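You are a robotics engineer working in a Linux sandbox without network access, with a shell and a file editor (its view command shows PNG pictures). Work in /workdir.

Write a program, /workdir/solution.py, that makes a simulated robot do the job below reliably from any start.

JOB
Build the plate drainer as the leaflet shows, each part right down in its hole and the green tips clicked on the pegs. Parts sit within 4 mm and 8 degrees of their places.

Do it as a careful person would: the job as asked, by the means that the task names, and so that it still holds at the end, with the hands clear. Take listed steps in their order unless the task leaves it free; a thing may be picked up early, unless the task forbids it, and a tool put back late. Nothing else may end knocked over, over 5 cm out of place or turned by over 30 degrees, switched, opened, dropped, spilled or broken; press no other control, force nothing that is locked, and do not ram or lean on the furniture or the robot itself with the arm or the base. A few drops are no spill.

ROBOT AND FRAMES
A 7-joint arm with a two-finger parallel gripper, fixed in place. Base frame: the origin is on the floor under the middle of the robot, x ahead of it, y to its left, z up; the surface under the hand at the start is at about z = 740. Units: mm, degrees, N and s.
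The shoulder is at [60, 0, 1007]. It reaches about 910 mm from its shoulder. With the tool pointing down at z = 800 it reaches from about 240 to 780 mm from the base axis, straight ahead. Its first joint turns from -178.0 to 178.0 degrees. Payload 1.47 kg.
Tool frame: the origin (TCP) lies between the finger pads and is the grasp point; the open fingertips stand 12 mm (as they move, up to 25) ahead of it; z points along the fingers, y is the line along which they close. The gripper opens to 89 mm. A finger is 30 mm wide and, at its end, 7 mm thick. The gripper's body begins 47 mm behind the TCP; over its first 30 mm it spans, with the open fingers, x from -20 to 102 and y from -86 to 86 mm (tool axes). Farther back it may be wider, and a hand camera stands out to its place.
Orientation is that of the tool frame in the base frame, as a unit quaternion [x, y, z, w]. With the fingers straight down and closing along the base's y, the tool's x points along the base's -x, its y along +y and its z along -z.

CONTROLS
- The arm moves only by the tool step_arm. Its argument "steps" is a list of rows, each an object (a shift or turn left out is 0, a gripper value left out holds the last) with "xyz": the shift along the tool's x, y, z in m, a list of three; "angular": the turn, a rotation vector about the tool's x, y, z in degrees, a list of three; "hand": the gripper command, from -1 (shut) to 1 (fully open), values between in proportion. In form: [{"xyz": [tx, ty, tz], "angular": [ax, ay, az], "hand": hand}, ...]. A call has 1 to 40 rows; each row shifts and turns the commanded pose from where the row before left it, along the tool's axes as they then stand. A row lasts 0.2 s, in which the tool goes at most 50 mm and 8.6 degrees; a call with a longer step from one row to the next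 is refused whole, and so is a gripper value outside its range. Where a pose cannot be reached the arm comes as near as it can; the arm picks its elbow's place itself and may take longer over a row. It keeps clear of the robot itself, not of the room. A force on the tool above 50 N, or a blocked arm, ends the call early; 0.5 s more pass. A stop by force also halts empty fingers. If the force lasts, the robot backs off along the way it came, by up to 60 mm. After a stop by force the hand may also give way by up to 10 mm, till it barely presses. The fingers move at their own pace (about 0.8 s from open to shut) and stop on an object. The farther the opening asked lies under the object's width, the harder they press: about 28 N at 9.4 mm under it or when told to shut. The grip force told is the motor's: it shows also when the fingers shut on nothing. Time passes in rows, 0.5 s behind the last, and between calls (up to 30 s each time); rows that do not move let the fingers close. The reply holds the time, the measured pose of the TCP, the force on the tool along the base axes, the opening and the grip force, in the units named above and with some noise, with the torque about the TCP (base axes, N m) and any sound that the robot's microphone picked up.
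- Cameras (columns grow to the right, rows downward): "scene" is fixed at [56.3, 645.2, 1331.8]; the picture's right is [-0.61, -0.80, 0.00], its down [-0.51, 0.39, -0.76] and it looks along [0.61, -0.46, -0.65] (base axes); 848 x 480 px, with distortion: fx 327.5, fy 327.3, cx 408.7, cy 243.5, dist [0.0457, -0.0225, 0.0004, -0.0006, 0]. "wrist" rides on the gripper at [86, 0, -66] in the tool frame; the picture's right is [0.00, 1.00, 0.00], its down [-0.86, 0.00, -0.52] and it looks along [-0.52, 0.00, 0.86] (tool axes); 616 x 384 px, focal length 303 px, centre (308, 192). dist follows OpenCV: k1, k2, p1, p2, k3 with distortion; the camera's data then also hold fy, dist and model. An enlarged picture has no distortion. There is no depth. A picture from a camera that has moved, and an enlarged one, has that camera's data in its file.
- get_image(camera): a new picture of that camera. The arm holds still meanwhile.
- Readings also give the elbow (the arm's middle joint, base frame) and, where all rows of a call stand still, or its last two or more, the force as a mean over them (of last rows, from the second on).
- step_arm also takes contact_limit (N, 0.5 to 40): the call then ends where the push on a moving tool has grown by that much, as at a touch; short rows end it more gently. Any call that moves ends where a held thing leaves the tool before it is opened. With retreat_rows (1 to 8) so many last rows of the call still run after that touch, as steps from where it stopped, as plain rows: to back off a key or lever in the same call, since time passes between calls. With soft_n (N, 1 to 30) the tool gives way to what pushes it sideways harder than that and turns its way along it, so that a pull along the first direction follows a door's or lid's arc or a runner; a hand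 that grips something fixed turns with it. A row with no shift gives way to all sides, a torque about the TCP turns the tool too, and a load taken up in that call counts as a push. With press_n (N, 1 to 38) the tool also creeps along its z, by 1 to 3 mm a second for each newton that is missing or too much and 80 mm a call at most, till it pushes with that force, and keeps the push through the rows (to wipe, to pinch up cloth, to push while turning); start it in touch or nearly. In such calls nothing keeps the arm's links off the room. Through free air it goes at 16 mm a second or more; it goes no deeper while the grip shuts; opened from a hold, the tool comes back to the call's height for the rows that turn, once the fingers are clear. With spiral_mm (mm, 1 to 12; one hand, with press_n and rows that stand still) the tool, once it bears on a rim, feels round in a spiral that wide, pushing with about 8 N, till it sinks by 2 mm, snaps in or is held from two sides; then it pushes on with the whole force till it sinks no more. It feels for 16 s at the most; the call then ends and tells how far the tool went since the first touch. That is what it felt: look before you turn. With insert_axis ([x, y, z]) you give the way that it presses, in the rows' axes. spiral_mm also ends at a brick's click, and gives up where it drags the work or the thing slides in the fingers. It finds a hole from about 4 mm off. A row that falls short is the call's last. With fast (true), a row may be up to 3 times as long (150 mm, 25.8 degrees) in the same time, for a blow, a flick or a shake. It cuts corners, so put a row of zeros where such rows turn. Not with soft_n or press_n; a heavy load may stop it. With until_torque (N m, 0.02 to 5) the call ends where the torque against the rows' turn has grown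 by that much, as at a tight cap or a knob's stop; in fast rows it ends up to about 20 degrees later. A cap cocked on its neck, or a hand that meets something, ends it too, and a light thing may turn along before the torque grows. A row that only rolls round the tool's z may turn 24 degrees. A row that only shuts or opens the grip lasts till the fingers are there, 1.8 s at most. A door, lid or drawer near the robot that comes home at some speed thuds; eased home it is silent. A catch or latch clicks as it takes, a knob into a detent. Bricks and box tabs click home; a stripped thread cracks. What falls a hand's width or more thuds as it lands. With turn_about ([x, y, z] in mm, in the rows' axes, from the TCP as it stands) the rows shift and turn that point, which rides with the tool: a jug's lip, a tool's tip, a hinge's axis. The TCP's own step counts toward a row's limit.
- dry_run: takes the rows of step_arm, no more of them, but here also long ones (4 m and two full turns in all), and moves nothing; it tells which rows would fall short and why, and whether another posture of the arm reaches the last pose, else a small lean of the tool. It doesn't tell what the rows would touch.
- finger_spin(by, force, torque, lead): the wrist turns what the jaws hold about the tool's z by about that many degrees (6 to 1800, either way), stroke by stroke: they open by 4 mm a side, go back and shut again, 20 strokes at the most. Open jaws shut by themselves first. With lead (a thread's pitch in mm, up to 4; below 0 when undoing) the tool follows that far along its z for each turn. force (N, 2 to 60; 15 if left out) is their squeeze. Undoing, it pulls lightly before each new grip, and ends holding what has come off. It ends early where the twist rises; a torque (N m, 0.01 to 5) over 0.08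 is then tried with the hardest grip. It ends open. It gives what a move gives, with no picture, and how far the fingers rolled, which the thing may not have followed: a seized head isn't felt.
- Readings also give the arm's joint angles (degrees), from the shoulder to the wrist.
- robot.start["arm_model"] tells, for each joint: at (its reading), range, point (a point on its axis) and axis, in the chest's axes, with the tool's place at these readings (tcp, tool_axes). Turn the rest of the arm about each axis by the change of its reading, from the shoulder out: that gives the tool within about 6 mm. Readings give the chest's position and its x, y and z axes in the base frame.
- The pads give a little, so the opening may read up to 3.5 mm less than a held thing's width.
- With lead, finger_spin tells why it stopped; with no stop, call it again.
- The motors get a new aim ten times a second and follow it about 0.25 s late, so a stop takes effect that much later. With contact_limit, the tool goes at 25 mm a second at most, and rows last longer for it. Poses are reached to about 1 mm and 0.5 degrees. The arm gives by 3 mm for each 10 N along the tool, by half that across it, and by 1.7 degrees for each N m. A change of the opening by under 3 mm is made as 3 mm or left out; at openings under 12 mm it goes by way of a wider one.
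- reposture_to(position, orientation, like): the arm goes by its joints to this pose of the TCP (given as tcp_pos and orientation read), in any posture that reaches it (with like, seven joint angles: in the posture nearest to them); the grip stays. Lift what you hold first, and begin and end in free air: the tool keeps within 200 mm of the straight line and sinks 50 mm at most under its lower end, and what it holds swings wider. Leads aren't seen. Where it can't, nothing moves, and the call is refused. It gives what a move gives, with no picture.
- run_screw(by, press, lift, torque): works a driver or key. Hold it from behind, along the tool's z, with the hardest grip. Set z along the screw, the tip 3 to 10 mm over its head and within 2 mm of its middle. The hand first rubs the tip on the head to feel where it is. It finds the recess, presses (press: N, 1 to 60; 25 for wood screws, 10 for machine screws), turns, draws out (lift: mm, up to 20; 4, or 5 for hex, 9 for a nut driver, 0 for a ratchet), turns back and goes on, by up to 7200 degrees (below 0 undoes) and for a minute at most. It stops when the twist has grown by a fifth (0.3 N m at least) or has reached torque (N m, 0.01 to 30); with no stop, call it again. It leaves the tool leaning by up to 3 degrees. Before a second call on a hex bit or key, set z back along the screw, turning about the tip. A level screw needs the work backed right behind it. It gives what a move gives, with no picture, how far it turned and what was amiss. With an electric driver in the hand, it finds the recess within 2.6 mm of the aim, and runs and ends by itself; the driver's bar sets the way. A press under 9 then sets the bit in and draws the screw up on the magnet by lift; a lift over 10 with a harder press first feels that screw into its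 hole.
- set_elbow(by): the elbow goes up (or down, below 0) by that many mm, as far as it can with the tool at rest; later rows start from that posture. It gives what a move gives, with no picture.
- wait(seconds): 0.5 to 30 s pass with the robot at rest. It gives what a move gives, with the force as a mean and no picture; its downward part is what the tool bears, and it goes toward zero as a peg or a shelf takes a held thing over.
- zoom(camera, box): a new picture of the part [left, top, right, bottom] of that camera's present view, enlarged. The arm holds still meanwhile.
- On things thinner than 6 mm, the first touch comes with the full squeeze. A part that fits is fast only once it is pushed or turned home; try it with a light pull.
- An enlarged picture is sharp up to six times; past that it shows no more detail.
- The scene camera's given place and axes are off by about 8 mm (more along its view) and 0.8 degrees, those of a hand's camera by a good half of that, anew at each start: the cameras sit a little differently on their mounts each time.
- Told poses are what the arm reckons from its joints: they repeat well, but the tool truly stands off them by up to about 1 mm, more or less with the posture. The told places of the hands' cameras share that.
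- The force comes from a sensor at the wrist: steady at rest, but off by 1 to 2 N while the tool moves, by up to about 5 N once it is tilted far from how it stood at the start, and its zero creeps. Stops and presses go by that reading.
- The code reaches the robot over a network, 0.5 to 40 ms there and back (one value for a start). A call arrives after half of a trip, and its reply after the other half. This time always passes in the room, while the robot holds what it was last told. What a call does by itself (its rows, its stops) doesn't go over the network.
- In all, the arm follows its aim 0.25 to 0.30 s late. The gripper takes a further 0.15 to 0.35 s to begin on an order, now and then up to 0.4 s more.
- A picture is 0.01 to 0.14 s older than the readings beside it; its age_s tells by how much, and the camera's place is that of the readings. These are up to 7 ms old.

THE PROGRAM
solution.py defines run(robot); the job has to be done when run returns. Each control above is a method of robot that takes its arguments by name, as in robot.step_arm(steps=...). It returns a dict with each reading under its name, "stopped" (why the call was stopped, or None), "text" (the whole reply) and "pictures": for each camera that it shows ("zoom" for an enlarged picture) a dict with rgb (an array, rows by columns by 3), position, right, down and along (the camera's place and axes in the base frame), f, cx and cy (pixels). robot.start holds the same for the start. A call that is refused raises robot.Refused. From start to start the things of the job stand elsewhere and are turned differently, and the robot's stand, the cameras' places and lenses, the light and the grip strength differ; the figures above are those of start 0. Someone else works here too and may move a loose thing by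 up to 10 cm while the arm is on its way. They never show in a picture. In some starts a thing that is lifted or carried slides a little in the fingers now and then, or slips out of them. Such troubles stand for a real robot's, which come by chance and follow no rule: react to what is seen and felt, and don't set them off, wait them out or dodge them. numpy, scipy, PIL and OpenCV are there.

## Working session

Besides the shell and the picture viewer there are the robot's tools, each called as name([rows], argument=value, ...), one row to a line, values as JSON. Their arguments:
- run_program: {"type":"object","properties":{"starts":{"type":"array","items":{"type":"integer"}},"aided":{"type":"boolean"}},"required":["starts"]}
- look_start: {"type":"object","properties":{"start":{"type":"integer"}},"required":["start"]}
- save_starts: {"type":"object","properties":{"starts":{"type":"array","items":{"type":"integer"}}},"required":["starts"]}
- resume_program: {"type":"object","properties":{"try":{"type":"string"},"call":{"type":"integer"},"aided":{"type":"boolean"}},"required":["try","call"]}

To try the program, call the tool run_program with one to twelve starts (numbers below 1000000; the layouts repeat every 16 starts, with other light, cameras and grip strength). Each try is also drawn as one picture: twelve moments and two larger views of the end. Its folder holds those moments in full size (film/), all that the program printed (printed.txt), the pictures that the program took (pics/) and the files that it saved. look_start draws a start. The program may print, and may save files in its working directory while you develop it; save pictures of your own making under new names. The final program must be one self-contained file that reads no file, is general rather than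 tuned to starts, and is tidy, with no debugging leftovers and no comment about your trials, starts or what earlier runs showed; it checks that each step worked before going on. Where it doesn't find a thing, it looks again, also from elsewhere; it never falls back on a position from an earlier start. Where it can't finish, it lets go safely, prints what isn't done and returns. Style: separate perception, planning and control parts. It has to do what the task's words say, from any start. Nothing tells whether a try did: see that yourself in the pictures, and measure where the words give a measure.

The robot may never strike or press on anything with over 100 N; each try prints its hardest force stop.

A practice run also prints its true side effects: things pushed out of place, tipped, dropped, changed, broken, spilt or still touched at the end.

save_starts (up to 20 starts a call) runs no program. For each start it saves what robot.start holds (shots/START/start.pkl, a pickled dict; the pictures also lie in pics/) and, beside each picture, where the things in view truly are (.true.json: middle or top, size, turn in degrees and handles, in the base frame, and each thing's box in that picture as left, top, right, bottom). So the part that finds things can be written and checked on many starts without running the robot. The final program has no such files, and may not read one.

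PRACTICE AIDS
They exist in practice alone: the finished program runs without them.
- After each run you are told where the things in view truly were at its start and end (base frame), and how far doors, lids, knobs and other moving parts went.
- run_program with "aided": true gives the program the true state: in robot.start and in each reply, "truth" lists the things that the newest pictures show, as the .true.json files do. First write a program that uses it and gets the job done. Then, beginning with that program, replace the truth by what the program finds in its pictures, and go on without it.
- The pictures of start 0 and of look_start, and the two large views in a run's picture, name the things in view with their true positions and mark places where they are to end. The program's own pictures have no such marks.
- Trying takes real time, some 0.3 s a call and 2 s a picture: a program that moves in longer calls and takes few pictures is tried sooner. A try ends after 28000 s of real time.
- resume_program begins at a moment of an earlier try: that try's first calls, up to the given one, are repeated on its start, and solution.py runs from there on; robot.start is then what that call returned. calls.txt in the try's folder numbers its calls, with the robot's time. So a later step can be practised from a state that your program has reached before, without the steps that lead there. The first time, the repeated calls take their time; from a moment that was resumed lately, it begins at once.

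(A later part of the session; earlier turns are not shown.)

```bash
cd /workdir && cat src/40_planning.py src/50_control.py
```

```text
# =============================================================================
# Planning
# =============================================================================

STAND_OFF = 70.0
LOOK_GAP = 24.0
AWKWARD = 7.0


class Kinematics:
    """The arm's joints, to tell beforehand which poses it reaches at ease."""

    def __init__(self, start):
        model, chest = start["arm_model"], pose_from(start["chest axes"], start["chest position"])
        self.zero, self.limits = np.array(model["at"]), np.array(model["range"])
        self.points = place(chest, model["point"])
        self.axes = unit(np.array(model["axis"]) @ chest[:3, :3].T)
        self.home = chest @ pose_from(model["tool_axes"], model["tcp"])
        self.shoulder = self.points[0]

    def forward(self, joints):
        """The tool's poses, and the joints' axes and points."""
        moved, axes, points = np.tile(np.eye(4), (len(joints), 1, 1)), [], []
        for axis, point, angles in zip(self.axes, self.points, (joints - self.zero).T):
            axes.append(moved[:, :3, :3] @ axis)
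            points.append(place(moved, point))
            moved = moved @ shift(point) @ turn(axis, angles) @ shift(-point)
        return moved @ self.home, np.stack(axes, 1), np.stack(points, 1)

    def bearing(self, tools):
        return heading(origin(tools) - self.shoulder)

    def twist(self, tools):
        """How far the hand is turned from having its camera outward."""
        return wrap(yaw_and_lean(tools)[0] - self.bearing(tools))

    def solve(self, tools):
        """Joint angles with the elbow up, the strain of each posture (inf: out of reach), and
        balls round the forearm."""
        joints = np.tile([0.0, 10, 0, 100, 0, 80, 0], (len(tools), 1))
        joints[:, 0], joints[:, 6] = self.bearing(tools), -self.twist(tools)
        for step in range(30):
            poses, axes, points = self.forward(joints)
            miss = np.hstack([(origin(tools) - origin(poses)) / 5, turn_of(tools @ inverse(poses))])
            slopes = np.concatenate([np.radians(np.cross(axes, origin(poses)[:, None] - points)) / 5, axes], 2)
            elbow_up = np.eye(7)[2] * (0.01 if step < 20 else 0.0)
            matrix = slopes @ np.swapaxes(slopes, 1, 2) + np.diag(elbow_up + (0.02 if step < 8 else 0.002))
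            change = np.linalg.solve(matrix, slopes @ miss[..., None] - (elbow_up * joints)[..., None])[..., 0]
            joints += change / np.maximum(1, abs(change).max(1, keepdims=True) / 25)
            joints = np.clip(joints, self.limits[:, 0] + 4, self.limits[:, 1] - 4)
            joints[:, 3] = np.clip(joints[:, 3], 34, 168)
        strain = (np.maximum(0, 55 - joints[:, 3]) / 10 + np.maximum(0, joints[:, 3] - 150) / 10
                  + np.maximum(0, abs(joints[:, 6]) - 110) / 25 + np.maximum(0, abs(joints[:, 4]) - 60) / 40
                  + np.maximum(0, 25 - joints[:, 5]) / 25 + abs(joints[:, 2]) / 40)
        strain[length(miss) > 0.3] = np.inf
        forearm = np.stack([points[:, 4] + (points[:, 3] - points[:, 4]) * share for share in (0, 0.2, 0.4)], 1)
        return joints, strain, forearm


def yaw_and_lean(tools):
    """A tool's orientation as a heading with the fingers down, then a lean (a rotation vector)."""
    lean = swing(-Z, axis_z(tools))
    return heading((turn(-lean) @ tools)[..., :3, 0]), lean


def tool_poses(positions, yaws, leans):
    return shift(positions) @ turn(leans) @ turn(Z, yaws) @ DOWN


def straight(start, goal, step=45.0, spin=None):
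    """Poses along a straight way, without the first. The hand turns by spin, else the short way."""
    (yaw, lean), (last_yaw, last_lean) = yaw_and_lean(start), yaw_and_lean(goal)
    spin = wrap(last_yaw - yaw) if spin is None else spin
    way = origin(goal) - origin(start)
    count = int(max(length(way) / step, (abs(spin) + length(last_lean - lean)) / 8.0)) + 1
    shares = np.arange(1, count + 1)[:, None] / count
    return tool_poses(origin(start) + shares * way, yaw + shares[:, 0] * spin, lean + shares * (last_lean - lean))


def looking_at(target, distances, yaws, tilts):
    """Tool poses that have the target in the middle of what the camera sees beyond the fingers."""
    tools = turn(Z, yaws) @ DOWN @ turn(Y, tilts)
    spots = np.asarray(distances, float)[..., None] * unit(np.array([0, -0.16, 1.0]))
    return shift(target - origin(tools @ CAMERA_IN_TOOL @ shift(spots))) @ tools


def box_edges(boxes, step):
    points = []
    for low, high in boxes:
        grid = lattice(*[span(a, b, step) for a, b in zip(low, high)])
        points.append(grid[(np.isclose(grid, low) | np.isclose(grid, high)).sum(1) >= 2])
    return np.vstack(points)


class Slab:
    """A box-shaped obstacle."""

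    def __init__(self, pose, low, high):
        self.pose, self.low, self.high = pose, np.array(low, float), np.array(high, float)

    def distance(self, points):
        return box_distance(place(inverse(self.pose), points), self.low, self.high)


class Part:
    """One part: where it is, whether it stands in a holder, and the seat it has been put in."""

    def __init__(self, kind, pose, in_holder=False):
        self.kind, self.pose, self.in_holder, self.seat = kind, pose, in_holder, None

    @property
    def middle(self):
        return place(self.pose, self.kind.middle)

    def balls(self):
        return np.column_stack([place(self.pose, self.kind.balls[:, :3]), self.kind.balls[:, 3]])


class Room:
    """What is known of the table and the things on it."""

    def __init__(self, kinematics, level):
        self.kinematics = kinematics
        self.board = None
        self.table_level = level
        self.supports, self.fixtures, self.parts = [], [], []
        self.column = Slab(shift(kinematics.shoulder), (-85, -85, -400), (85, 85, 90))

    def slabs(self):
        table = Slab(np.eye(4), (-3000, -3000, 0), (3000, 3000, self.table_level))
        return [table, self.column] + self.supports + self.fixtures

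    def level_at(self, points):
        """The height of what a thing at these places would rest on."""
        levels = np.full(points.shape[:-1], self.table_level)
        for slab in self.supports:
            local = place(inverse(slab.pose), points)[..., :2]
            inside = ((local > slab.low[:2]) & (local < slab.high[:2])).all(-1)
            levels = np.where(inside, np.maximum(levels, slab.pose[2, 3] + slab.high[2]), levels)
        return levels

    def spots(self, centre, radius, step):
        """Places round the centre at which a thing may rest; near a step, on both levels."""
        offsets = lattice(span(-radius, radius, step), span(-radius, radius, step), [0])
        spots = centre + offsets[length(offsets) <= radius]
        levels = self.level_at(spots + circle(step + 4, 0, 6)[:, None])
        low, high = (np.column_stack([spots[:, :2], level]) for level in (levels.min(0), levels.max(0)))
        return np.vstack([low, high[high[:, 2] > low[:, 2]]])

    def is_taken(self, kind, pose):
        """Whether a part at this pose would lie in one that is known."""
        balls, others = Part(kind, pose).balls(), self.balls()
        gaps = length(balls[:, None, :3] - others[:, :3]) - balls[:, 3:] - others[:, 3]
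        return (gaps < -2).any()

    def balls(self, but=None):
        return np.vstack([np.zeros((0, 4))] + [part.balls() for part in self.parts if part is not but])

    def drift_zones(self, but):
        """The space in which tall loose things may stand by now if someone has moved them."""
        return [Slab(shift(part.middle * (1, 1, 0)), (-125, -125, 0), (125, 125, part.balls()[:, 2].max() + 5))
                for part in self.parts if part is not but and part.seat is None and part.kind in (POT, INSERT)]

    def hand_clearance(self, tools, opening, but=None):
        """The least gap between the hand and everything else. All but the pads count 3 mm larger."""
        boxes = np.concatenate([finger_boxes(opening), BODY_BOXES])
        boxes[2:] += np.array([[-3.0], [3.0]])
        points = place(tools, np.vstack([box_edges(boxes[:2], 8.0), box_edges(boxes[2:], 40.0)]))
        gaps = np.min([slab.distance(points).min(-1) for slab in self.slabs()], axis=0)
        balls = self.balls(but)
        balls = balls[length(balls[:, None, :3] - origin(tools)).min(1) < 220]
        if len(balls):
            local = place(inverse(tools), balls[:, :3])
            for low, high in boxes:
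                gaps = np.minimum(gaps, (box_distance(local, low, high) - balls[:, 3]).min(-1))
        return gaps

    def ball_clearance(self, centres, radii, but=None, zones=()):
        """The least gap between each set of balls and everything else."""
        gaps = np.min([(slab.distance(centres) - radii).min(-1) for slab in self.slabs() + list(zones)], axis=0)
        balls = self.balls(but)
        for index, some in enumerate(centres):
            near = balls[length(balls[:, :3] - some.mean(0)) < 150]
            if len(near):
                gaps[index] = min(gaps[index], ((length(near[:, None, :3] - some) - radii).T - near[:, 3]).min())
        return gaps

    def arm_strain(self, tools, but=None):
        """The cost of holding the tool there: inf if it is out of reach or the forearm hits something."""
        _, strain, forearm = self.kinematics.solve(tools)
        strain[self.ball_clearance(forearm, 55.0, but) < 5] = np.inf
        return strain

    def costs(self, ways, opening, but=None, least=0.8):
        """The cost of each way, given as a few tool poses that must all be free and in reach."""
        costs = np.where((axis_z(ways[:, 0])[:, 2] < 0.1) & (abs(self.kinematics.twist(ways[:, 0])) < 165),
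                         0.0, np.inf)
        for stage in range(ways.shape[1]):
            open_ = np.isfinite(costs)
            if open_.any():
                gaps = self.hand_clearance(ways[open_, stage], opening, but)
                costs[open_] += np.where(gaps < least, np.inf, np.maximum(0, 8 - gaps) / 8)
        open_ = np.isfinite(costs)
        if open_.any():
            strain = self.arm_strain(ways[open_].reshape(-1, 4, 4), but)
            costs[open_] += strain.reshape(-1, ways.shape[1]).max(1)
        return costs

    def route(self, start, twist, goal, opening, held=None, in_tool=None):
        """The lowest free way from start to goal, as legs of tool poses."""
        kinematics = self.kinematics
        spin = kinematics.twist(goal) - twist + wrap(kinematics.bearing(goal) - kinematics.bearing(start))

        def clearance(tools, zones=()):
            gaps = self.hand_clearance(tools, opening, held)
            if held:
                centres = place(tools @ in_tool, held.kind.balls[:, :3])
                gaps = np.minimum(gaps, self.ball_clearance(centres, held.kind.balls[:, 3], held, zones))
            return gaps

        def raised(pose, level, inward):
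            toward = (kinematics.shoulder - origin(pose)) * (1, 1, 0)
            return shift(Z * max(0, level - pose[2, 3]) + unit(toward) * inward * (length(toward) > 550)) @ pose

        at_ends = clearance(np.stack([start, goal]))
        lowest = min(start[2, 3], goal[2, 3])
        for zones in (self.drift_zones(held), ()):
            for level, inward in lattice(lowest + np.arange(0, 330, 30), (0, 90)):
                first, last = raised(start, level, inward), raised(goal, level, inward)
                legs = [straight(start, first, 12.0), straight(first, last, 20.0, spin), straight(last, goal, 12.0)]
                poses = np.concatenate(legs)
                needed = np.minimum(10, np.minimum(*(gap - 0.5 + length(origin(poses) - origin(end)) / 5
                                                     for gap, end in zip(at_ends, (start, goal)))))
                crossing = np.repeat([False, True, False], [len(leg) for leg in legs])
                if ((clearance(poses[crossing], zones) >= needed[crossing]).all()
                        and (clearance(poses[~crossing]) >= needed[~crossing]).all()
                        and np.isfinite(self.arm_strain(poses[abs(kinematics.twist(poses)) < 165][::2], held)).all()):
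                    legs = [straight(start, first), straight(first, last, spin=spin), straight(last, goal)]
                    return [leg for leg, (a, b) in zip(legs, ((start, first), (first, last), (last, goal)))
                            if not np.allclose(a, b)]
        raise Trouble("no free way for the hand")

    def viewpoint(self, tool, target, distance, opening, earlier=()):
        """A tool pose from which the camera sees the target: near the present one, but from
        another direction than the earlier ones."""
        yaws, tilts, ranges = lattice(np.arange(0, 360, 20), (-15, 0, 15, 30), (distance, distance + 70)).T
        tools = looking_at(target, ranges, yaws, tilts)
        sights = target - origin(tools @ CAMERA_IN_TOOL)
        costs = (self.costs(tools[:, None], opening, least=25.0) + (ranges - distance) / 70
                 + abs(self.kinematics.twist(tools) - self.kinematics.twist(tool)) / 120 + abs(tilts - 5) / 60)
        for eye in earlier:
            costs += np.maximum(0, 35 - angle_between(sights, target - eye)) / 6
        return tools[costs.argmin()] if np.isfinite(costs.min()) else None


class Plan:
    """How a part is picked up; with a stopover, it is put down there to be taken anew."""

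    def __init__(self, cost=np.inf, grasp=None, tool=None):
        self.cost, self.grasp, self.tool, self.stopover = cost, grasp, tool, None


class Planner:
    """Chooses how to hold one part."""

    def __init__(self, room, part):
        self.room, self.part, self.known = room, part, {}

    def hold(self, pose, grasp, lift=40.0):
        """The cheapest way to have the part at that pose in this grasp, lift included."""
        key = (pose.tobytes(), grasp)
            room, kind = self.room, self.part.kind
            tools = pose @ kind.spins @ grasp.pose
            ways = np.stack([tools, tools @ shift(-35 * Z), tools @ shift(-STAND_OFF * Z), shift(lift * Z) @ tools], 1)
            costs = room.costs(ways, grasp.opening, self.part)
            eyes = origin(ways[:, -1] @ CAMERA_IN_TOOL)
            for foot in place(pose, kind.feet) + (lift - LOOK_GAP) * Z:
                sights = foot + span(0.1, 0.9, 0.05)[:, None] * (eyes - foot)[:, None]
                costs += 1.0 * (room.ball_clearance(sights, 5.0, self.part) < 0)
            self.known[key] = Plan(costs.min(), grasp, tools[costs.argmin()])

    def carry(self, start, goal, lift=40.0):
        """The cheapest grasp that suits both poses."""
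        best = Plan()
        for grasp in self.part.kind.grasps:
            if grasp.cost >= best.cost:
                break
            pick = self.hold(start, grasp)
            if grasp.cost + pick.cost < best.cost:
                cost = grasp.cost + pick.cost + self.hold(goal, grasp, lift).cost
                best = Plan(cost, grasp, pick.tool) if cost < best.cost else best
        return best

    def free_spot(self):
        """A roomy place on the mat, in easy reach."""
        room, mat = self.room, self.room.supports[0]
        spots = place(mat.pose, lattice(*(span(-half + 90, half - 90, 25) for half in MAT_HALF), [0]))
        gaps = room.ball_clearance((spots + 15 * Z)[:, None] + circle(70, 0, 16), 0.0, self.part)
        gaps = np.minimum(gaps, room.ball_clearance((spots + 15 * Z)[:, None], 0.0, self.part))
        reach = length((spots - room.kinematics.shoulder)[:, :2])
        return spots[(abs(reach - 520) / 100 + length(spots - self.part.middle) / 400 - np.minimum(gaps, 14)).argmin()]

    def plan(self, home, lift):
        part = self.part
        best = self.carry(part.pose, home, lift)
        if best.cost > AWKWARD:
            spot = shift(self.free_spot())
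            for stopover in [spot @ part.kind.standing] * part.kind.round + list(
                    spot @ turn(Z, np.arange(0, 360, 45)) @ part.kind.lying):
                cost = self.carry(stopover, home, lift).cost
                if cost < min(best.cost, AWKWARD):
                    first = self.carry(part.pose, stopover)
                    if cost + first.cost < best.cost:
                        best, first.stopover = first, stopover
                        best.cost += cost
        if best.grasp is None:
            raise Trouble(f"no way to take the {part.kind.name}")
        return best


# =============================================================================
# Control
# =============================================================================

GIVE = 0.3  # mm that the arm yields to each newton


class Arm:
    """Moves the tool and the fingers, and keeps track of the commanded pose."""

    def __init__(self, robot):
        self.robot, self.reply = robot, robot.start
        self.aim = self.pose

    @property
    def pose(self):
        pose = shift(self.reply["tcp_pos"])
        pose[:3, :3] = Rotation.from_quat(self.reply["orientation"]).as_matrix()
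        return pose

    @property
    def opening(self):
        return self.reply["width"]

    def step(self, rows, **options):
        self.reply = self.robot.step_arm(steps=rows, **options)
        return not self.reply["stopped"]

    def follow(self, poses, **options):
        """Goes through the poses; False if something stopped the arm."""
        moves = inverse(np.concatenate([self.aim[None], poses[:-1]])) @ poses
        rows = [{"xyz": (origin(move) / 1000).tolist(), "angular": turn_of(move).tolist()} for move in moves]
        for first in range(0, len(rows), 40):
            if not self.step(rows[first:first + 40], **options):
                self.aim = self.pose
                return False
        # The commanded pose isn't told; lean the reckoning of it toward the readings.
        miss = inverse(poses[-1]) @ self.pose
        share = 0.3 if length(origin(miss)) < 1.5 else 1.0
        self.aim = poses[-1] @ shift(share * origin(miss)) @ turn(share * turn_of(miss))
        return True

    def move(self, goal, step=45.0, **options):
        return self.follow(straight(self.aim, goal, step), **options)

    def press(self, direction, force, way):
        """Creeps in that direction, for as long as that way takes, till the tool pushes with the force."""
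        axis = self.aim[:3, :3].T @ direction
        self.step([{}] * min(40, 4 + int(way / 2.5)), press_n=force, insert_axis=axis.tolist())
        push = max(0.0, -np.dot(self.reply["wrist_force"], direction))
        gone = (origin(self.pose) - origin(self.aim)) @ direction + GIVE * push
        self.aim = shift(gone * direction) @ self.aim

    def grip(self, opening):
        self.step([{"hand": float(np.clip(2 * opening / WIDEST - 1, -1, 1))}])
        return self.opening


class Camera:
    """The camera on the hand."""

    def __init__(self, robot, arm):
        self.robot, self.arm = robot, arm
        self.error, self.white = np.eye(4), np.ones(3, np.float32)
        self.whole = View(robot.start["pictures"]["wrist"], self, arm.opening)

    def look(self):
        return View(self.robot.get_image(camera="wrist")["pictures"]["wrist"], self, self.arm.opening)

    def look_at(self, points, margin):
        """An enlarged picture that holds the points and margin mm round them."""
        local = place(inverse(self.arm.pose @ CAMERA_IN_TOOL @ self.error), points)
        pixels, rim = self.whole.pixels(local), margin * self.whole.focal / np.maximum(local[:, 2:], 30)
        size = np.array(self.whole.rgb.shape[1::-1], float)
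        low, high = np.clip((pixels - rim).min(0), 0, size), np.clip((pixels + rim).max(0), 0, size)
        share = max(((high - low) / size).max(), 1 / 6)
        if share > 0.9:
            return self.look()
        corner = np.clip((low + high - size * share) / 2, 0, size * (1 - share))
        reply = self.robot.zoom(camera="wrist", box=[round(v) for v in (*corner, *(corner + size * share))])
        return View(reply["pictures"]["zoom"], self, self.arm.opening)
```

```bash
cd /workdir && cat src/60_job.py src/70_build.py
```

```text
# =============================================================================
# The job
# =============================================================================

GOOD_FIT = 0.55
TOUCH, FEEL = 6.0, 4.0
PECKS = [(0, 0)] * 4 + [tuple(point[:2]) for point in np.vstack([circle(0.7, 0, 3), circle(1.3, 0, 6)])]
# Where to look for parts, in the board's frame: the mat's ends, then the rest of the table.
AREAS = [(-10, -320), (-10, 310), (200, -380), (-60, 0), (200, 380), (0, -560), (0, 560)]


class Lost(Trouble):
    """A part isn't where it was thought to be."""

    def __init__(self, part):
        super().__init__(f"the {part.kind.name} was lost")
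        self.part = part


class Surveyor:
    """Carries the camera about and keeps the room's picture up to date."""

    def __init__(self, robot):
        self.robot = robot
        self.arm = Arm(robot)
        self.camera = Camera(robot, self.arm)
        self.kinematics = Kinematics(robot.start)
        self.room = Room(self.kinematics, TABLE_GUESS)
        self.held, self.in_tool = None, None

    def travel(self, goal):
        arm = self.arm
        twist, wrist = self.kinematics.twist(arm.aim), -arm.reply["joint angles"][6]
        legs = self.room.route(arm.aim, wrist + wrap(twist - wrist), goal, arm.opening, self.held, self.in_tool)
        return all(arm.follow(leg) for leg in legs)

    def look_from_round(self, target, distance, count, margin=None):
        views = []
        for _ in range(count):
            tool = self.room.viewpoint(self.arm.aim, target, distance, self.arm.opening,
                                       [origin(view.pose) for view in views])
            if tool is not None and self.travel(tool):
                views.append(self.camera.look_at(target[None], margin) if margin else self.camera.look())
        return views

    def find_board(self):
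        room, level = self.room, TABLE_GUESS + MAT_THICKNESS + BOARD_THICKNESS
        # Until the table has been seen, the hand stays above anything that may stand on it.
        room.fixtures = [Slab(shift((0, 0, level)), (-3000, -3000, -50), (3000, 3000, 110))]
        self.arm.grip(12.0)
        seen = recognise_board(self.camera.whole, level)
        hints = [spot for name in ("wrist", "scene") for spot in wood_centres(self.robot.start["pictures"][name], level)]
        hints += [place(shift(self.kinematics.shoulder * (1, 1, 0)) @ turn(Z, bearing), (470, 0, level))
                  for bearing in (0, 40, 80, 120, -40, -80, -120)]
        while seen is None and hints:
            spot = hints.pop(0)
            if length((spot - self.kinematics.shoulder)[:2]) < 750:
                for view in self.look_from_round(spot, 380, 1):
                    seen = recognise_board(view, level)
        if seen is None:
            raise Trouble("the board was not found")
        board, side, sightings = seen[0], np.sign(self.kinematics.twist(self.arm.aim)), []
        for twist, tilt, distance in ((120, 0, 350), (75, 25, 450), (25, -12, 340), (-15, 20, 260), (-70, 5, 400),
                                      (-20, 0, 380), (20, 15, 300), (50, 0, 400)):
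            tool = looking_at(origin(board), distance, self.kinematics.bearing(board) + side * twist, tilt)
            if len(sightings) < 5 and np.isfinite(room.costs(tool[None, None], 12.0)[0]) and self.travel(tool):
                view = self.camera.look()
                seen = recognise_board(view, level)
                sightings += [(view, *seen[1:])] if seen else []
        if len(sightings) < 3:
            raise Trouble("the board's holes show in too few pictures")
        views = [sighting[0] for sighting in sightings]
        self.camera.white = white_of(views)
        room.board = calibrate(sightings, board, self.camera)
        for view in views:
            view.forget()
        return views

    def map_table(self, views):
        """Enters the table, the mat, the board and the leaflet's stand in the room."""
        room, board = self.room, self.room.board
        room.table_level = board[2, 3] - BOARD_THICKNESS - MAT_THICKNESS
        room.supports = [Slab(find_mat(views, board).pose, (*-MAT_HALF, -MAT_THICKNESS), (*MAT_HALF, 0)),
                         Slab(board, (*-BOARD_HALF, -BOARD_THICKNESS), (*BOARD_HALF, 0))]
        leaflet = find_leaflet(views, board)
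        if leaflet.quality > GOOD_FIT:
            room.fixtures.append(Slab(leaflet.pose, (-LEAFLET_HALF - 5, -10, -150),
                                      (LEAFLET_HALF + 5, LEAFLET_HEIGHT + 5, 5)))
        else:
            room.fixtures.append(Slab(board, (BOARD_HALF[0] + 45, -250, -50), (500, 250, 260)))

    def missing(self, kind):
        return KIT[kind] - sum(part.kind is kind for part in self.room.parts)

    def spot_parts(self, kind, views, centre, radius, in_holder=False):
        """Enters the parts of a kind that the pictures show round the centre, as many as are missing."""
        room = self.room
        blur = 6.0 if kind is POT else 3.0
        spots = room.spots(centre, radius, 2 * blur)
        square = heading(room.board[:3, 0]) + np.array([0, 90])
        guesses = [resting_poses(kind, views, spots, kind.standing, [0] if kind.round else square)]
        if not in_holder:
            guesses.append(resting_poses(kind, views, spots, kind.lying, np.arange(0, 360, 15)))
        floor = room.table_level + MAT_THICKNESS + HOLDER_HEIGHT if in_holder else None
        for fit in discover(kind, views, np.concatenate(guesses), blur, 2 * self.missing(kind) + 2, floor):
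            if self.missing(kind) and fit.quality > GOOD_FIT and fit.views >= 2 and not room.is_taken(kind, fit.pose):
                room.parts.append(Part(kind, fit.pose, in_holder))

    def survey(self):
        room = self.room
        views = self.find_board()
        self.map_table(views)
        seen = {}
        for kind in KIT:
            for area in AREAS if kind.round else AREAS[1::-1] + AREAS[2:]:
                if self.missing(kind):
                    centre = place(room.board, (*area, 0))
                    if area not in seen:
                        seen[area] = self.look_from_round(centre, 380, 3)
                    self.spot_parts(kind, seen[area], centre, 300 if kind.round else 170, kind in HELD_UPRIGHT)
        # Now that it is known what stands on the table, the hand may go down between.
        del room.fixtures[0]
        for part in room.parts:
            if part.in_holder:
                half = abs(part.kind.feet).max(0)[:2] + (11 if part.kind.round else 17)
                room.fixtures.append(Slab(part.pose, (*-half, 0), (*half, HOLDER_HEIGHT)))

    def hunt(self, kind, near):
        """Looks for a missing part, first near a place and then all over the table."""
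        room = self.room
        centres = [near] + sorted(place(room.board, [(*area, 0) for area in AREAS]), key=lambda c: length(c - near))
        wanted = self.missing(kind)
        for index, centre in enumerate(centres):
            centre = np.array([*centre[:2], room.board[2, 3]])
            views = self.look_from_round(centre, 380 if index else 300, 3)
            self.spot_parts(kind, views, centre, 220 if index else 140)
            if self.missing(kind) < wanted:
                return

    def relocate(self, part):
        self.room.parts.remove(part)
        self.hunt(part.kind, part.middle)

    def inspect(self, part):
        """Looks closely from two sides at how a part lies."""
        kind = part.kind
        views = self.look_from_round(part.middle, 200 + kind.size, 2, kind.size + 15)
        spots = self.room.spots(part.middle, 12, 4)
        guesses = [resting_poses(kind, views, spots, stance, yaws)
                   for stance, yaws in ((kind.standing, [0]), (kind.lying, np.arange(0, 360, 10)))]
        fits = discover(kind, views, np.concatenate(guesses), 2.5, 1)
        if not fits or fits[0].quality < GOOD_FIT:
            raise Lost(part)
        part.pose = fits[0].pose

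    def confirm(self, part):
        """Takes a last look at a part from where the hand is."""
        kind = part.kind
        view = self.camera.look_at(part.balls()[:, :3], 20.0)
        floor = origin(part.pose)[2] + HOLDER_HEIGHT if part.in_holder else None
        upright = axis_z(part.pose)[2] > 0.8
        spread = (4, 4, 0.4, 0.7, 0.7, 0.01 if upright else 5) if kind.round else (3, 3, 0.5, 2, 2, 1)
        guesses = shift(lattice(span(-6, 6, 2), span(-6, 6, 2), [0])) @ part.pose
        fit = best_fit(kind, [view], guesses, 1.5, spread, floor)
        if fit.quality < GOOD_FIT - 0.1 or not fit.views:
            raise Lost(part)
        part.pose = fit.pose


class Builder(Surveyor):
    """Fetches the parts and puts them in their seats."""

    def __init__(self, robot):
        super().__init__(robot)
        self.seats = leaflet_steps()
        self.grasp = None

    # ---- taking and leaving

    def choose(self, kind):
        """The loose part of that kind that is nearest to the board."""
        if self.missing(kind):
            self.hunt(kind, origin(self.arm.aim))
        loose = [part for part in self.room.parts if part.kind is kind and part.seat is None]
        if not loose:
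            raise Trouble(f"no loose {kind.name} was found")
        return min(loose, key=lambda part: length(part.middle - origin(self.room.board)))

    def take(self, part, plan):
        arm, kind, grasp = self.arm, part.kind, plan.grasp
        in_part = inverse(part.pose) @ plan.tool
        arm.grip(grasp.opening)
        self.travel(plan.tool @ shift(-STAND_OFF * Z))
        self.confirm(part)
        tool = part.pose @ in_part
        arm.move(tool @ shift(-40 * Z), contact_limit=TOUCH)
        if not arm.move(tool, 10.0, contact_limit=TOUCH):
            arm.move(tool @ shift(-STAND_OFF * Z))
            raise Lost(part)
        if abs(arm.grip(0.0) - grasp.width + 1) > 3:
            arm.grip(grasp.opening)
            arm.move(tool @ shift(-STAND_OFF * Z))
            raise Lost(part)
        # The fingers draw the part to their middle; across them it stays where it was.
        self.in_tool = shift(origin(inverse(arm.pose) @ tool) * (1, 0, 1)) @ inverse(in_part)
        self.held, self.grasp = part, grasp
        way = axis_z(part.pose) if part.in_holder else Z
        part.in_holder = False
        arm.move(shift(30 * way) @ arm.aim, 10.0)
        self.check_hold()

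    def check_hold(self):
        if self.arm.opening < self.grasp.width - 4:
            part, self.held = self.held, None
            part.pose = self.arm.pose @ self.in_tool
            raise Lost(part)

    def let_go(self):
        arm, part = self.arm, self.held
        arm.move(arm.pose)
        part.pose, self.held = arm.pose @ self.in_tool, None
        arm.grip(self.grasp.opening)
        arm.move(arm.aim @ shift(-STAND_OFF * Z), 20.0)

    def tool_for(self, pose, lift):
        """The best spin of the held part for that pose."""
        grasp = Grasp(inverse(self.in_tool), self.grasp.width, self.grasp.opening, 0.0)
        plan = Planner(self.room, self.held).hold(pose, grasp, lift)
        return inverse(pose) @ plan.tool @ self.in_tool

    def put_down(self, pose):
        pose = pose @ self.tool_for(pose, 40.0)
        self.travel(shift(LOOK_GAP * Z) @ pose @ inverse(self.in_tool))
        self.check_hold()
        self.look_in_hand([self.camera.look_at(self.held_points(), 10.0)])
        self.arm.move(shift(6 * Z) @ pose @ inverse(self.in_tool))
        self.arm.press(-Z, 3.0, 10.0)
        self.let_go()

    # ---- seating

    def mouth_of(self, seat):
        """The frame of a seat's mouth, upright."""
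        host = seat.host.part.pose if seat.host else self.room.board
        return shift(place(host, seat.mouth)) @ turn(Z, heading(self.room.board[:3, 0]))

    def held_points(self):
        return place(self.arm.pose @ self.in_tool, self.held.kind.balls[:, :3])

    def look_in_hand(self, views, sure_of_height=False):
        """Finds how the held part lies in the fingers."""
        tool, kind = self.arm.pose, self.held.kind
        expected = tool @ self.in_tool
        pads = tool @ shift(Z * (fingertip(self.grasp.width) - 10))
        rough = home_in(kind, views, expected, 2.5, (1, 0.3, 0.6, 1, 1, 0.5), pads)
        spread = (2, 1, 0.1 if sure_of_height else 1.0, 3, 3, 2)
        fit = max((refine(kind, views, pose, spread, pads, expected) for pose in (expected, rough)),
                  key=lambda fit: fit.quality)
        self.in_tool = inverse(tool) @ fit.pose
        return fit

    def look_at_mouth(self, seat, views):
        if seat.host is None:
            mouth = self.mouth_of(seat)
            fit = refine(BOARD, views, self.room.board, (2, 2, 0.7, 0.01, 0.01, 0.1), mouth)
            return shift(place(fit.pose, seat.mouth)) @ turn(Z, heading(fit.pose[:3, 0]))
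        host = seat.host.part
        fit = refine(host.kind, views, host.pose, (0.7, 0.7, 0.3, 1.5, 1.5, 0.01), shift(origin(host.pose)),
                     floor=self.room.board[2, 3], reaches=(4, 3, 2, 1.2, 0.8))
        host.pose = fit.pose
        return self.mouth_of(seat)

    def line_up(self, seat, mouth, sure_of_height):
        """Looks at the held part and the mouth under it; returns the mouth's frame."""
        kind = self.held.kind
        ends = np.vstack([place(mouth, kind.feet), place(self.arm.pose @ self.in_tool, kind.feet)])
        views = [self.camera.look_at(np.vstack([ends, self.held_points()]), 14.0)]
        if kind is PEG:
            views.append(self.camera.look_at(ends, 14.0))
        self.look_in_hand(views, sure_of_height)
        return self.look_at_mouth(seat, views)

    def insert(self, seat):
        """Brings the held part over its seat and feels it in."""
        arm, mouth = self.arm, self.mouth_of(seat)
        spin = self.tool_for(mouth @ shift(-seat.depth * Z), seat.depth + LOOK_GAP)

        def tool_at(*offset):
            return mouth @ shift(offset) @ spin @ inverse(self.in_tool)

        def sunk():
            return -place(inverse(mouth) @ arm.pose @ self.in_tool, self.held.kind.feet)[:, 2].min()

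        self.travel(tool_at(0, 0, LOOK_GAP))
        for attempt, aside in enumerate(PECKS):
            self.check_hold()
            if attempt % 3 == 1 or not attempt:
                if attempt:
                    arm.move(tool_at(0, 0, LOOK_GAP))
                mouth = self.line_up(seat, mouth, attempt > 0)
                arm.move(tool_at(*aside, 10))
            arm.move(tool_at(*aside, 5))
            arm.move(tool_at(*aside, 2.5))
            arm.press(-Z, FEEL, 8.0)
            if sunk() > 2.2:
                break
            if seat.host is None:
                self.in_tool = inverse(arm.pose) @ shift(sunk() * Z) @ arm.pose @ self.in_tool
            arm.move(shift(6 * Z) @ arm.aim)
        else:
            raise Trouble(f"{seat.name} does not go in")
        if seat.depth - sunk() > 40:
            arm.move(shift((sunk() - seat.depth + 5) * Z) @ arm.aim, 10.0, contact_limit=TOUCH)
        arm.press(-Z, seat.force, seat.depth - sunk() + 5)
        self.check_hold()
        return sunk()

    def fill(self, seat):
        for _ in range(6):
            try:
                part = self.choose(seat.kind)
                if axis_z(part.pose)[2] < 0.8:
                    self.inspect(part)
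                home = self.mouth_of(seat) @ shift(-seat.depth * Z)
                plan = Planner(self.room, part).plan(home, seat.depth + LOOK_GAP)
                self.take(part, plan)
                if plan.stopover is not None:
                    self.put_down(plan.stopover)
                    continue
                self.insert(seat)
                self.let_go()
                part.seat, seat.part = seat, part
                return
            except Lost as lost:
                self.relocate(lost.part)
        raise Trouble(f"{seat.name} could not be put in")

    def build(self):
        self.survey()
        for seat in self.seats:
            self.fill(seat)
        self.arm.move(shift(60 * Z) @ self.arm.aim)


def run(robot):
    Builder(robot).build()
```

```bash
cd /workdir && cat dev_tail.py && cat dv.py && cat t8.py t9.py && ls runs runs/011* | head -100
```

```text
import pickle,time,traceback
from PIL import Image
np.set_printoptions(precision=2,suppress=True,linewidth=170)
DEV=dict(seat='survey',n=0,depth=0,B=None,trace=[],save=True)
class Rec:
    def __init__(s,robot): s.r=robot; s.start=robot.start; s.Refused=robot.Refused; s.n=0
    def __getattr__(s,n):
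        def f(**k):
            r=getattr(s.r,n)(**k); s.n+=1; DEV['call']=s.n
            if 'tcp_pos' in r:
                extra=[l for l in r['text'].split('\n') if l.split(':')[0] not in('t','tcp_pos','orientation','wrist_force','mean force','torque','width','gripper_force','joint angles','elbow','chest position','chest axes',"joints allow a turn about the tool's z of")]
                DEV['trace'].append((s.n,DEV['seat'],k,{a:b for a,b in r.items() if a not in('pictures','truth')}))
                if extra or r['stopped']: print('   #%d'%s.n,r['t'],extra,r['tcp_pos'],r['wrist_force'],r['width'])
            return r
        return f
def _draw(view,items):
    im=cv2.resize(view.rgb.astype(np.uint8),None,fx=2,fy=2,interpolation=cv2.INTER_CUBIC)
    for kind,pose,col in items:
        _,px,n,w=view.expect(kind.outline,pose)
        for p in px[w>0]: cv2.circle(im,(int(round(2*p[0]+.5)),int(round(2*p[1]+.5))),1,col,-1)
    return im
def _save(tag,views,items):
    DEV['n']+=1
    for i,v in enumerate(views):
        Image.fromarray(_draw(v,items)).save('o%03d_%s_%s%d.jpg'%(DEV['n'],DEV['seat'].replace(' ',''),tag,i),quality=85)
    B=DEV['B']
    pickle.dump(dict(views=[(v.rgb.astype(np.uint8),v.told,v.focal,v.centre,v.opening) for v in views],items=[(k.name,p) for k,p,c in items],tool=B.arm.pose,error=B.camera.error,white=B.camera.white,board=B.room.board,prior=DEV.get('prior')),open('o%03d_%s_%s.pkl'%(DEV['n'],DEV['seat'].replace(' ',''),tag),'wb'))
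def _wrap(cls,name,before=None,after=None):
    f=getattr(cls,name)
    def g(s,*a,**k):
        st=before(s,*a,**k) if before else None
        try: r=f(s,*a,**k)
        except Trouble as e:
            print('   !',name,repr(e)); raise
        if after: after(s,r,st,*a,**k)
        return r
    setattr(cls,name,g)
def _inb(p): return place(inverse(DEV['B'].room.board),p)
_refine=refine
def refine(kind,views,*a,**k):
    f=_refine(kind,views,*a,**k); DEV['last']=(f,views); return f
def _seat(s,seat): DEV['seat']=seat.name; print('==',seat.name,'t',s.arm.reply['t'],'#',DEV.get('call'))
_wrap(Builder,'fill',_seat)
def _surveyed(s,r,st):
    print('board',origin(s.room.board),round(heading(s.room.board[:3,0]),2),'cam',origin(s.camera.error),turn_of(s.camera.error),{k.name:s.missing(k) for k in KIT if s.missing(k)})
    print([(p.kind.name[:3],*_inb(p.middle).round().astype(int).tolist(),round(angle_between(axis_z(p.pose),Z))) for p in s.room.parts if not p.in_holder])
_wrap(Builder,'survey',None,_surveyed)
_wrap(Planner,'plan',lambda s,*a:time.process_time(),lambda s,r,st,*a:print('  plan %.1f lean %.0f twist %.0f grasp %d stop %s cpu %.1f'%(r.cost,angle_between(axis_z(r.tool),-Z),s.room.kinematics.twist(r.tool),s.part.kind.grasps.index(r.grasp),None if r.stopover is None else _inb(place(r.stopover,s.part.kind.middle)).round(),time.process_time()-st)))
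_confirm=Builder.confirm
def _conf(s,part):
    p0=part.pose
    try: return _confirm(s,part)
    finally:
        f,views=DEV['last']; DEV['prior']=p0; _save('pick',views,[(f.kind,f.pose,(255,0,0))])
        print('  confirm q %.2f moved'%f.quality,place(f.pose,f.kind.middle)-place(p0,f.kind.middle),'tilt %.1f'%angle_between(axis_z(f.pose),Z))
Builder.confirm=_conf
def _inhand(s,r,st,views,*a):
    d=s.in_tool@inverse(st); DEV['hand']=r; DEV['prior']=s.arm.pose@st
    print('  inhand q %.2f foot'%r.quality,origin(s.in_tool)-origin(st),'rot',turn_of(d),'w',s.arm.opening)
_wrap(Builder,'look_in_hand',lambda s,*a:s.in_tool,_inhand)
def _mouth(s,r,st,seat,views):
    f,_=DEV['last']; DEV['mouth']=r; h=DEV['hand']
    print('  mouth q %.2f'%f.quality,origin(r)-origin(st),'tilt %.1f'%angle_between(axis_z(f.pose),Z))
    _save('seat',views,[(h.kind,h.pose,(255,0,0)),(f.kind,f.pose,(0,0,255))])
_wrap(Builder,'look_at_mouth',lambda s,seat,v:s.mouth_of(seat),_mouth)
def _pressed(s,r,st,d,force,*a,**k):
    B=DEV['B']
    if B.held and 'mouth' in DEV:
        feet=lambda T:place(inverse(DEV['mouth'])@T@B.in_tool,B.held.kind.feet)
        f0,f1=feet(st[0]),feet(s.pose); ref=np.abs(B.held.kind.feet)*np.sign(f0)*(1,0,0)
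        print('  press %g #%d from'%(force,DEV['call']),(f0-ref).round(1).tolist(),'to',(f1-ref).round(1).tolist(),'F',s.reply['wrist_force'],'dt %.1f'%(s.reply['t']-st[1]))
_wrap(Arm,'press',lambda s,*a,**k:(s.pose,s.reply['t']),_pressed)
_wrap(Builder,'relocate',lambda s,p:print('  relocate',p.kind.name,_inb(p.middle).round()),lambda s,r,st,p:print('  ->',s.room.parts[-1].kind.name,_inb(s.room.parts[-1].middle).round(),round(angle_between(axis_z(s.room.parts[-1].pose),Z)),'missing',s.missing(p.kind)))
_wrap(Builder,'take')
_wrap(Builder,'inspect',None,lambda s,r,st,p:print('  inspect',_inb(p.middle).round(1),axis_z(inverse(s.room.board)@p.pose)))
_init=Builder.__init__
def _binit(s,robot): _init(s,robot); DEV['B']=s
Builder.__init__=_binit
_run=run
def run(robot):
    t=time.process_time()
    import sys,io
    out=sys.stdout; sys.stdout=buf=io.StringIO()
    try: _run(Rec(robot))
    except Exception: print(traceback.format_exc()[-700:])
    sys.stdout=out; open('log.txt','w').write(buf.getvalue())
    print(*[l[:150] for l in buf.getvalue().split('\n') if not l.startswith(('  ','==','board','['))][-6:],DEV['seat'])
    print('cpu %.0f'%(time.process_time()-t),'calls',DEV.get('call'))
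    pickle.dump(DEV['trace'],open('trace.pkl','wb'))
import json,glob,pickle,os,time,sys
import numpy as np,cv2
from PIL import Image
from sol import *
np.set_printoptions(precision=2,suppress=True,linewidth=150)
class Cam:
    def __init__(s,error=None,white=None):
        s.error=np.eye(4) if error is None else error; s.white=np.ones(3,np.float32) if white is None else white
def pic(png):
    j=json.load(open(png[:-4]+'.json')); j=dict(j); j['rgb']=np.array(Image.open(png).convert('RGB')); return j
def mkview(t,cam):
    rgb,told,f,c,op=t
    return View(dict(rgb=rgb,right=told[:3,0],down=told[:3,1],along=told[:3,2],position=told[:3,3],f=f,cx=c[0]+.5,cy=c[1]+.5),cam,op)
def survey(path):
    d=pickle.load(open(path,'rb')); cam=Cam(d['error'],d['white'])
    return d['board'],cam,[mkview(t,cam) for t in d['views']]
def draw(view,items,scale=2,crop=None,floor=None):
    im=cv2.resize(view.rgb.astype(np.uint8),None,fx=scale,fy=scale,interpolation=cv2.INTER_CUBIC)
    for kind,pose,col in items:
        _,px,n,w=view.expect(kind.outline,pose,floor)
        for p in px[w>0]:
            q=((p+.5)*scale-.5); cv2.circle(im,(int(round(q[0])),int(round(q[1]))),0 if scale<3 else 1,col,-1)
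    if crop is not None:
        c=(view.project(crop[0])+.5)*scale; r=crop[1]
        im=cv2.getRectSubPix(im,(2*r,2*r),(float(c[0]),float(c[1])))
    return im
def sheet(ims,cols,out='tmp/m.png'):
    h=max(i.shape[0] for i in ims); w=max(i.shape[1] for i in ims); rows=(len(ims)+cols-1)//cols
    S=np.zeros((rows*h,cols*w,3),np.uint8)
    for k,i in enumerate(ims): S[k//cols*h:k//cols*h+i.shape[0],k%cols*w:k%cols*w+i.shape[1]]=i
    Image.fromarray(S).save(out)
NAMES={'cutlery pot':'pot','pot drain insert':'insert','peg tip':'tip','glass peg':'peg','tall plate hoop':'tall hoop','low saucer hoop':'low hoop'}
def truth(st):
    t=json.load(open(glob.glob(f'shots/{st%16}/pics/*scene.true.json')[0]))
    t=t.get('things',t) if isinstance(t,dict) else t
    return [(NAMES[x['name']],np.array(x['centre']),x['tilt'],x['yaw']) for x in t if x['name'] in NAMES]
def nearest(st,kind,pose):
    m=place(pose,kind.middle); c=[(length(x[1]-m),m-x[1],x[2]) for x in truth(st) if x[0]==kind.name]
    return min(c,key=lambda a:a[0])[1:] if c else None
def offline(st,path=None,cls=None):
    B,cam,vs=survey(path or f'runs/008_start{st}/survey.pkl')
    S=(cls or Surveyor).__new__(cls or Surveyor); start=pickle.load(open(f'shots/{st%16}/start.pkl','rb'))
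    S.kinematics=Kinematics(start); S.room=Room(S.kinematics,740.); S.room.board=B; S.room.fixtures=[None]
    S.find_board=lambda: vs[:5]
    sets=[vs[5:8],vs[8:11]]
    S.look_from_round=lambda c,d,n: sets.pop(0) if sets else []
    return S,vs
from dv import *
import sol
d0=sol.discover
def disc(kind,views,g,*a):
    t=time.time(); f=d0(kind,views,g,*a); print('  ',kind.name,len(g),'%.1fs'%(time.time()-t),' '.join('%.2f/%d'%(x.quality,x.views) for x in f)); return f
sol.discover=disc
for st in map(int,sys.argv[1:]):
    S,vs=offline(st); t=time.time(); S.survey(); print(st,'time %.1f'%(time.time()-t),{k.name:S.missing(k) for k in KIT if S.missing(k)})
    print('   ',[(p.kind.name[:3],round(length(nearest(st,p.kind,p.pose)[0])),round(angle_between(axis_z(p.pose),Z))) for p in S.room.parts])
    pickle.dump(([(p.kind.name,p.pose,p.in_holder) for p in S.room.parts],[(s.pose,s.low,s.high) for s in S.room.supports],[(s.pose,s.low,s.high) for s in S.room.fixtures],S.room.table_level),open(f'tmp/room{st}.pkl','wb'))
from dv import *
import sol
KN={k.name:k for k in KIT}
def room_of(st):
    B,cam,vs=survey(f'runs/008_start{st}/survey.pkl'); start=pickle.load(open(f'shots/{st%16}/start.pkl','rb'))
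    R=Room(Kinematics(start),740); P,S,F,R.table_level=pickle.load(open(f'tmp/room{st}.pkl','rb')); R.board=B
    R.parts=[Part(KN[n],p,h) for n,p,h in P]; R.supports=[Slab(*s) for s in S]; R.fixtures=[Slab(*s) for s in F]
    return R
for st in map(int,sys.argv[1:]):
    R=room_of(st); b=Builder.__new__(Builder); b.room=R; out=[]; t=time.time()
    for seat in leaflet_steps():
        part=b.choose(seat.kind); home=b.mouth_of(seat)@shift(-seat.depth*Z)
        try:
            pl=Planner(R,part); plan=pl.plan(home,seat.depth+LOOK_GAP)
            out.append('%s %.1f/%d/%.0f%s'%(seat.name[:3],plan.cost,seat.kind.grasps.index(plan.grasp),angle_between(axis_z(plan.tool),-Z),'' if plan.stopover is None else ' STOP%.0f'%angle_between(axis_z(plan.stopover),Z)))
        except Trouble as e: out.append(str(e))
        part.pose=home; part.seat=seat; seat.part=part
    print(st,'%.0fs'%(time.time()-t),', '.join(out))
runs:
002_start0
003_start0
004_start0
005_start0
006_start0
007_start0
007_start1
007_start2
007_start3
008_start0
008_start1
008_start2
008_start3
008_start4
008_start5
008_start6
008_start7
009_start7
010_start7
011_start7

runs/011_start7:
calls.txt
film
film.png
log.txt
o001_peg1_pick.pkl
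o001_peg1_pick0.jpg
o002_peg1_seat.pkl
o002_peg1_seat0.jpg
o002_peg1_seat1.jpg
o003_peg2_pick.pkl
o003_peg2_pick0.jpg
o004_peg2_seat.pkl
o004_peg2_seat0.jpg
o004_peg2_seat1.jpg
o005_peg3_pick.pkl
o005_peg3_pick0.jpg
o006_peg3_seat.pkl
o006_peg3_seat0.jpg
o006_peg3_seat1.jpg
o007_peg4_pick.pkl
o007_peg4_pick0.jpg
o008_peg4_seat.pkl
o008_peg4_seat0.jpg
o008_peg4_seat1.jpg
o009_tip1_pick.pkl
o009_tip1_pick0.jpg
o010_tip1_seat.pkl
o010_tip1_seat0.jpg
o011_tip2_pick.pkl
o011_tip2_pick0.jpg
o012_tip2_seat.pkl
o012_tip2_seat0.jpg
o013_tip3_pick.pkl
o013_tip3_pick0.jpg
o014_tip3_seat.pkl
o014_tip3_seat0.jpg
o015_tip4_pick.pkl
o015_tip4_pick0.jpg
o016_tip4_seat.pkl
o016_tip4_seat0.jpg
o017_hoop1_pick.pkl
o017_hoop1_pick0.jpg
o018_hoop1_seat.pkl
o018_hoop1_seat0.jpg
o019_hoop2_pick.pkl
o019_hoop2_pick0.jpg
o020_hoop2_seat.pkl
o020_hoop2_seat0.jpg
o021_hoop2_seat.pkl
o021_hoop2_seat0.jpg
o022_hoop3_pick.pkl
o022_hoop3_pick0.jpg
o023_hoop3_seat.pkl
o023_hoop3_seat0.jpg
o024_hoop3_seat.pkl
o024_hoop3_seat0.jpg
o025_hoop3_seat.pkl
o025_hoop3_seat0.jpg
o026_hoop4_pick.pkl
o026_hoop4_pick0.jpg
o027_hoop4_seat.pkl
o027_hoop4_seat0.jpg
o028_hoop5_pick.pkl
o028_hoop5_pick0.jpg
o029_hoop5_seat.pkl
o029_hoop5_seat0.jpg
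o030_hoop6_pick.pkl
o030_hoop6_pick0.jpg
o031_hoop6_seat.pkl
o031_hoop6_seat0.jpg
o032_hoop7_pick.pkl
o032_hoop7_pick0.jpg
o033_hoop7_seat.pkl
o033_hoop7_seat0.jpg
o034_pot_pick.pkl
o034_pot_pick0.jpg
o035_pot_seat.pkl
```

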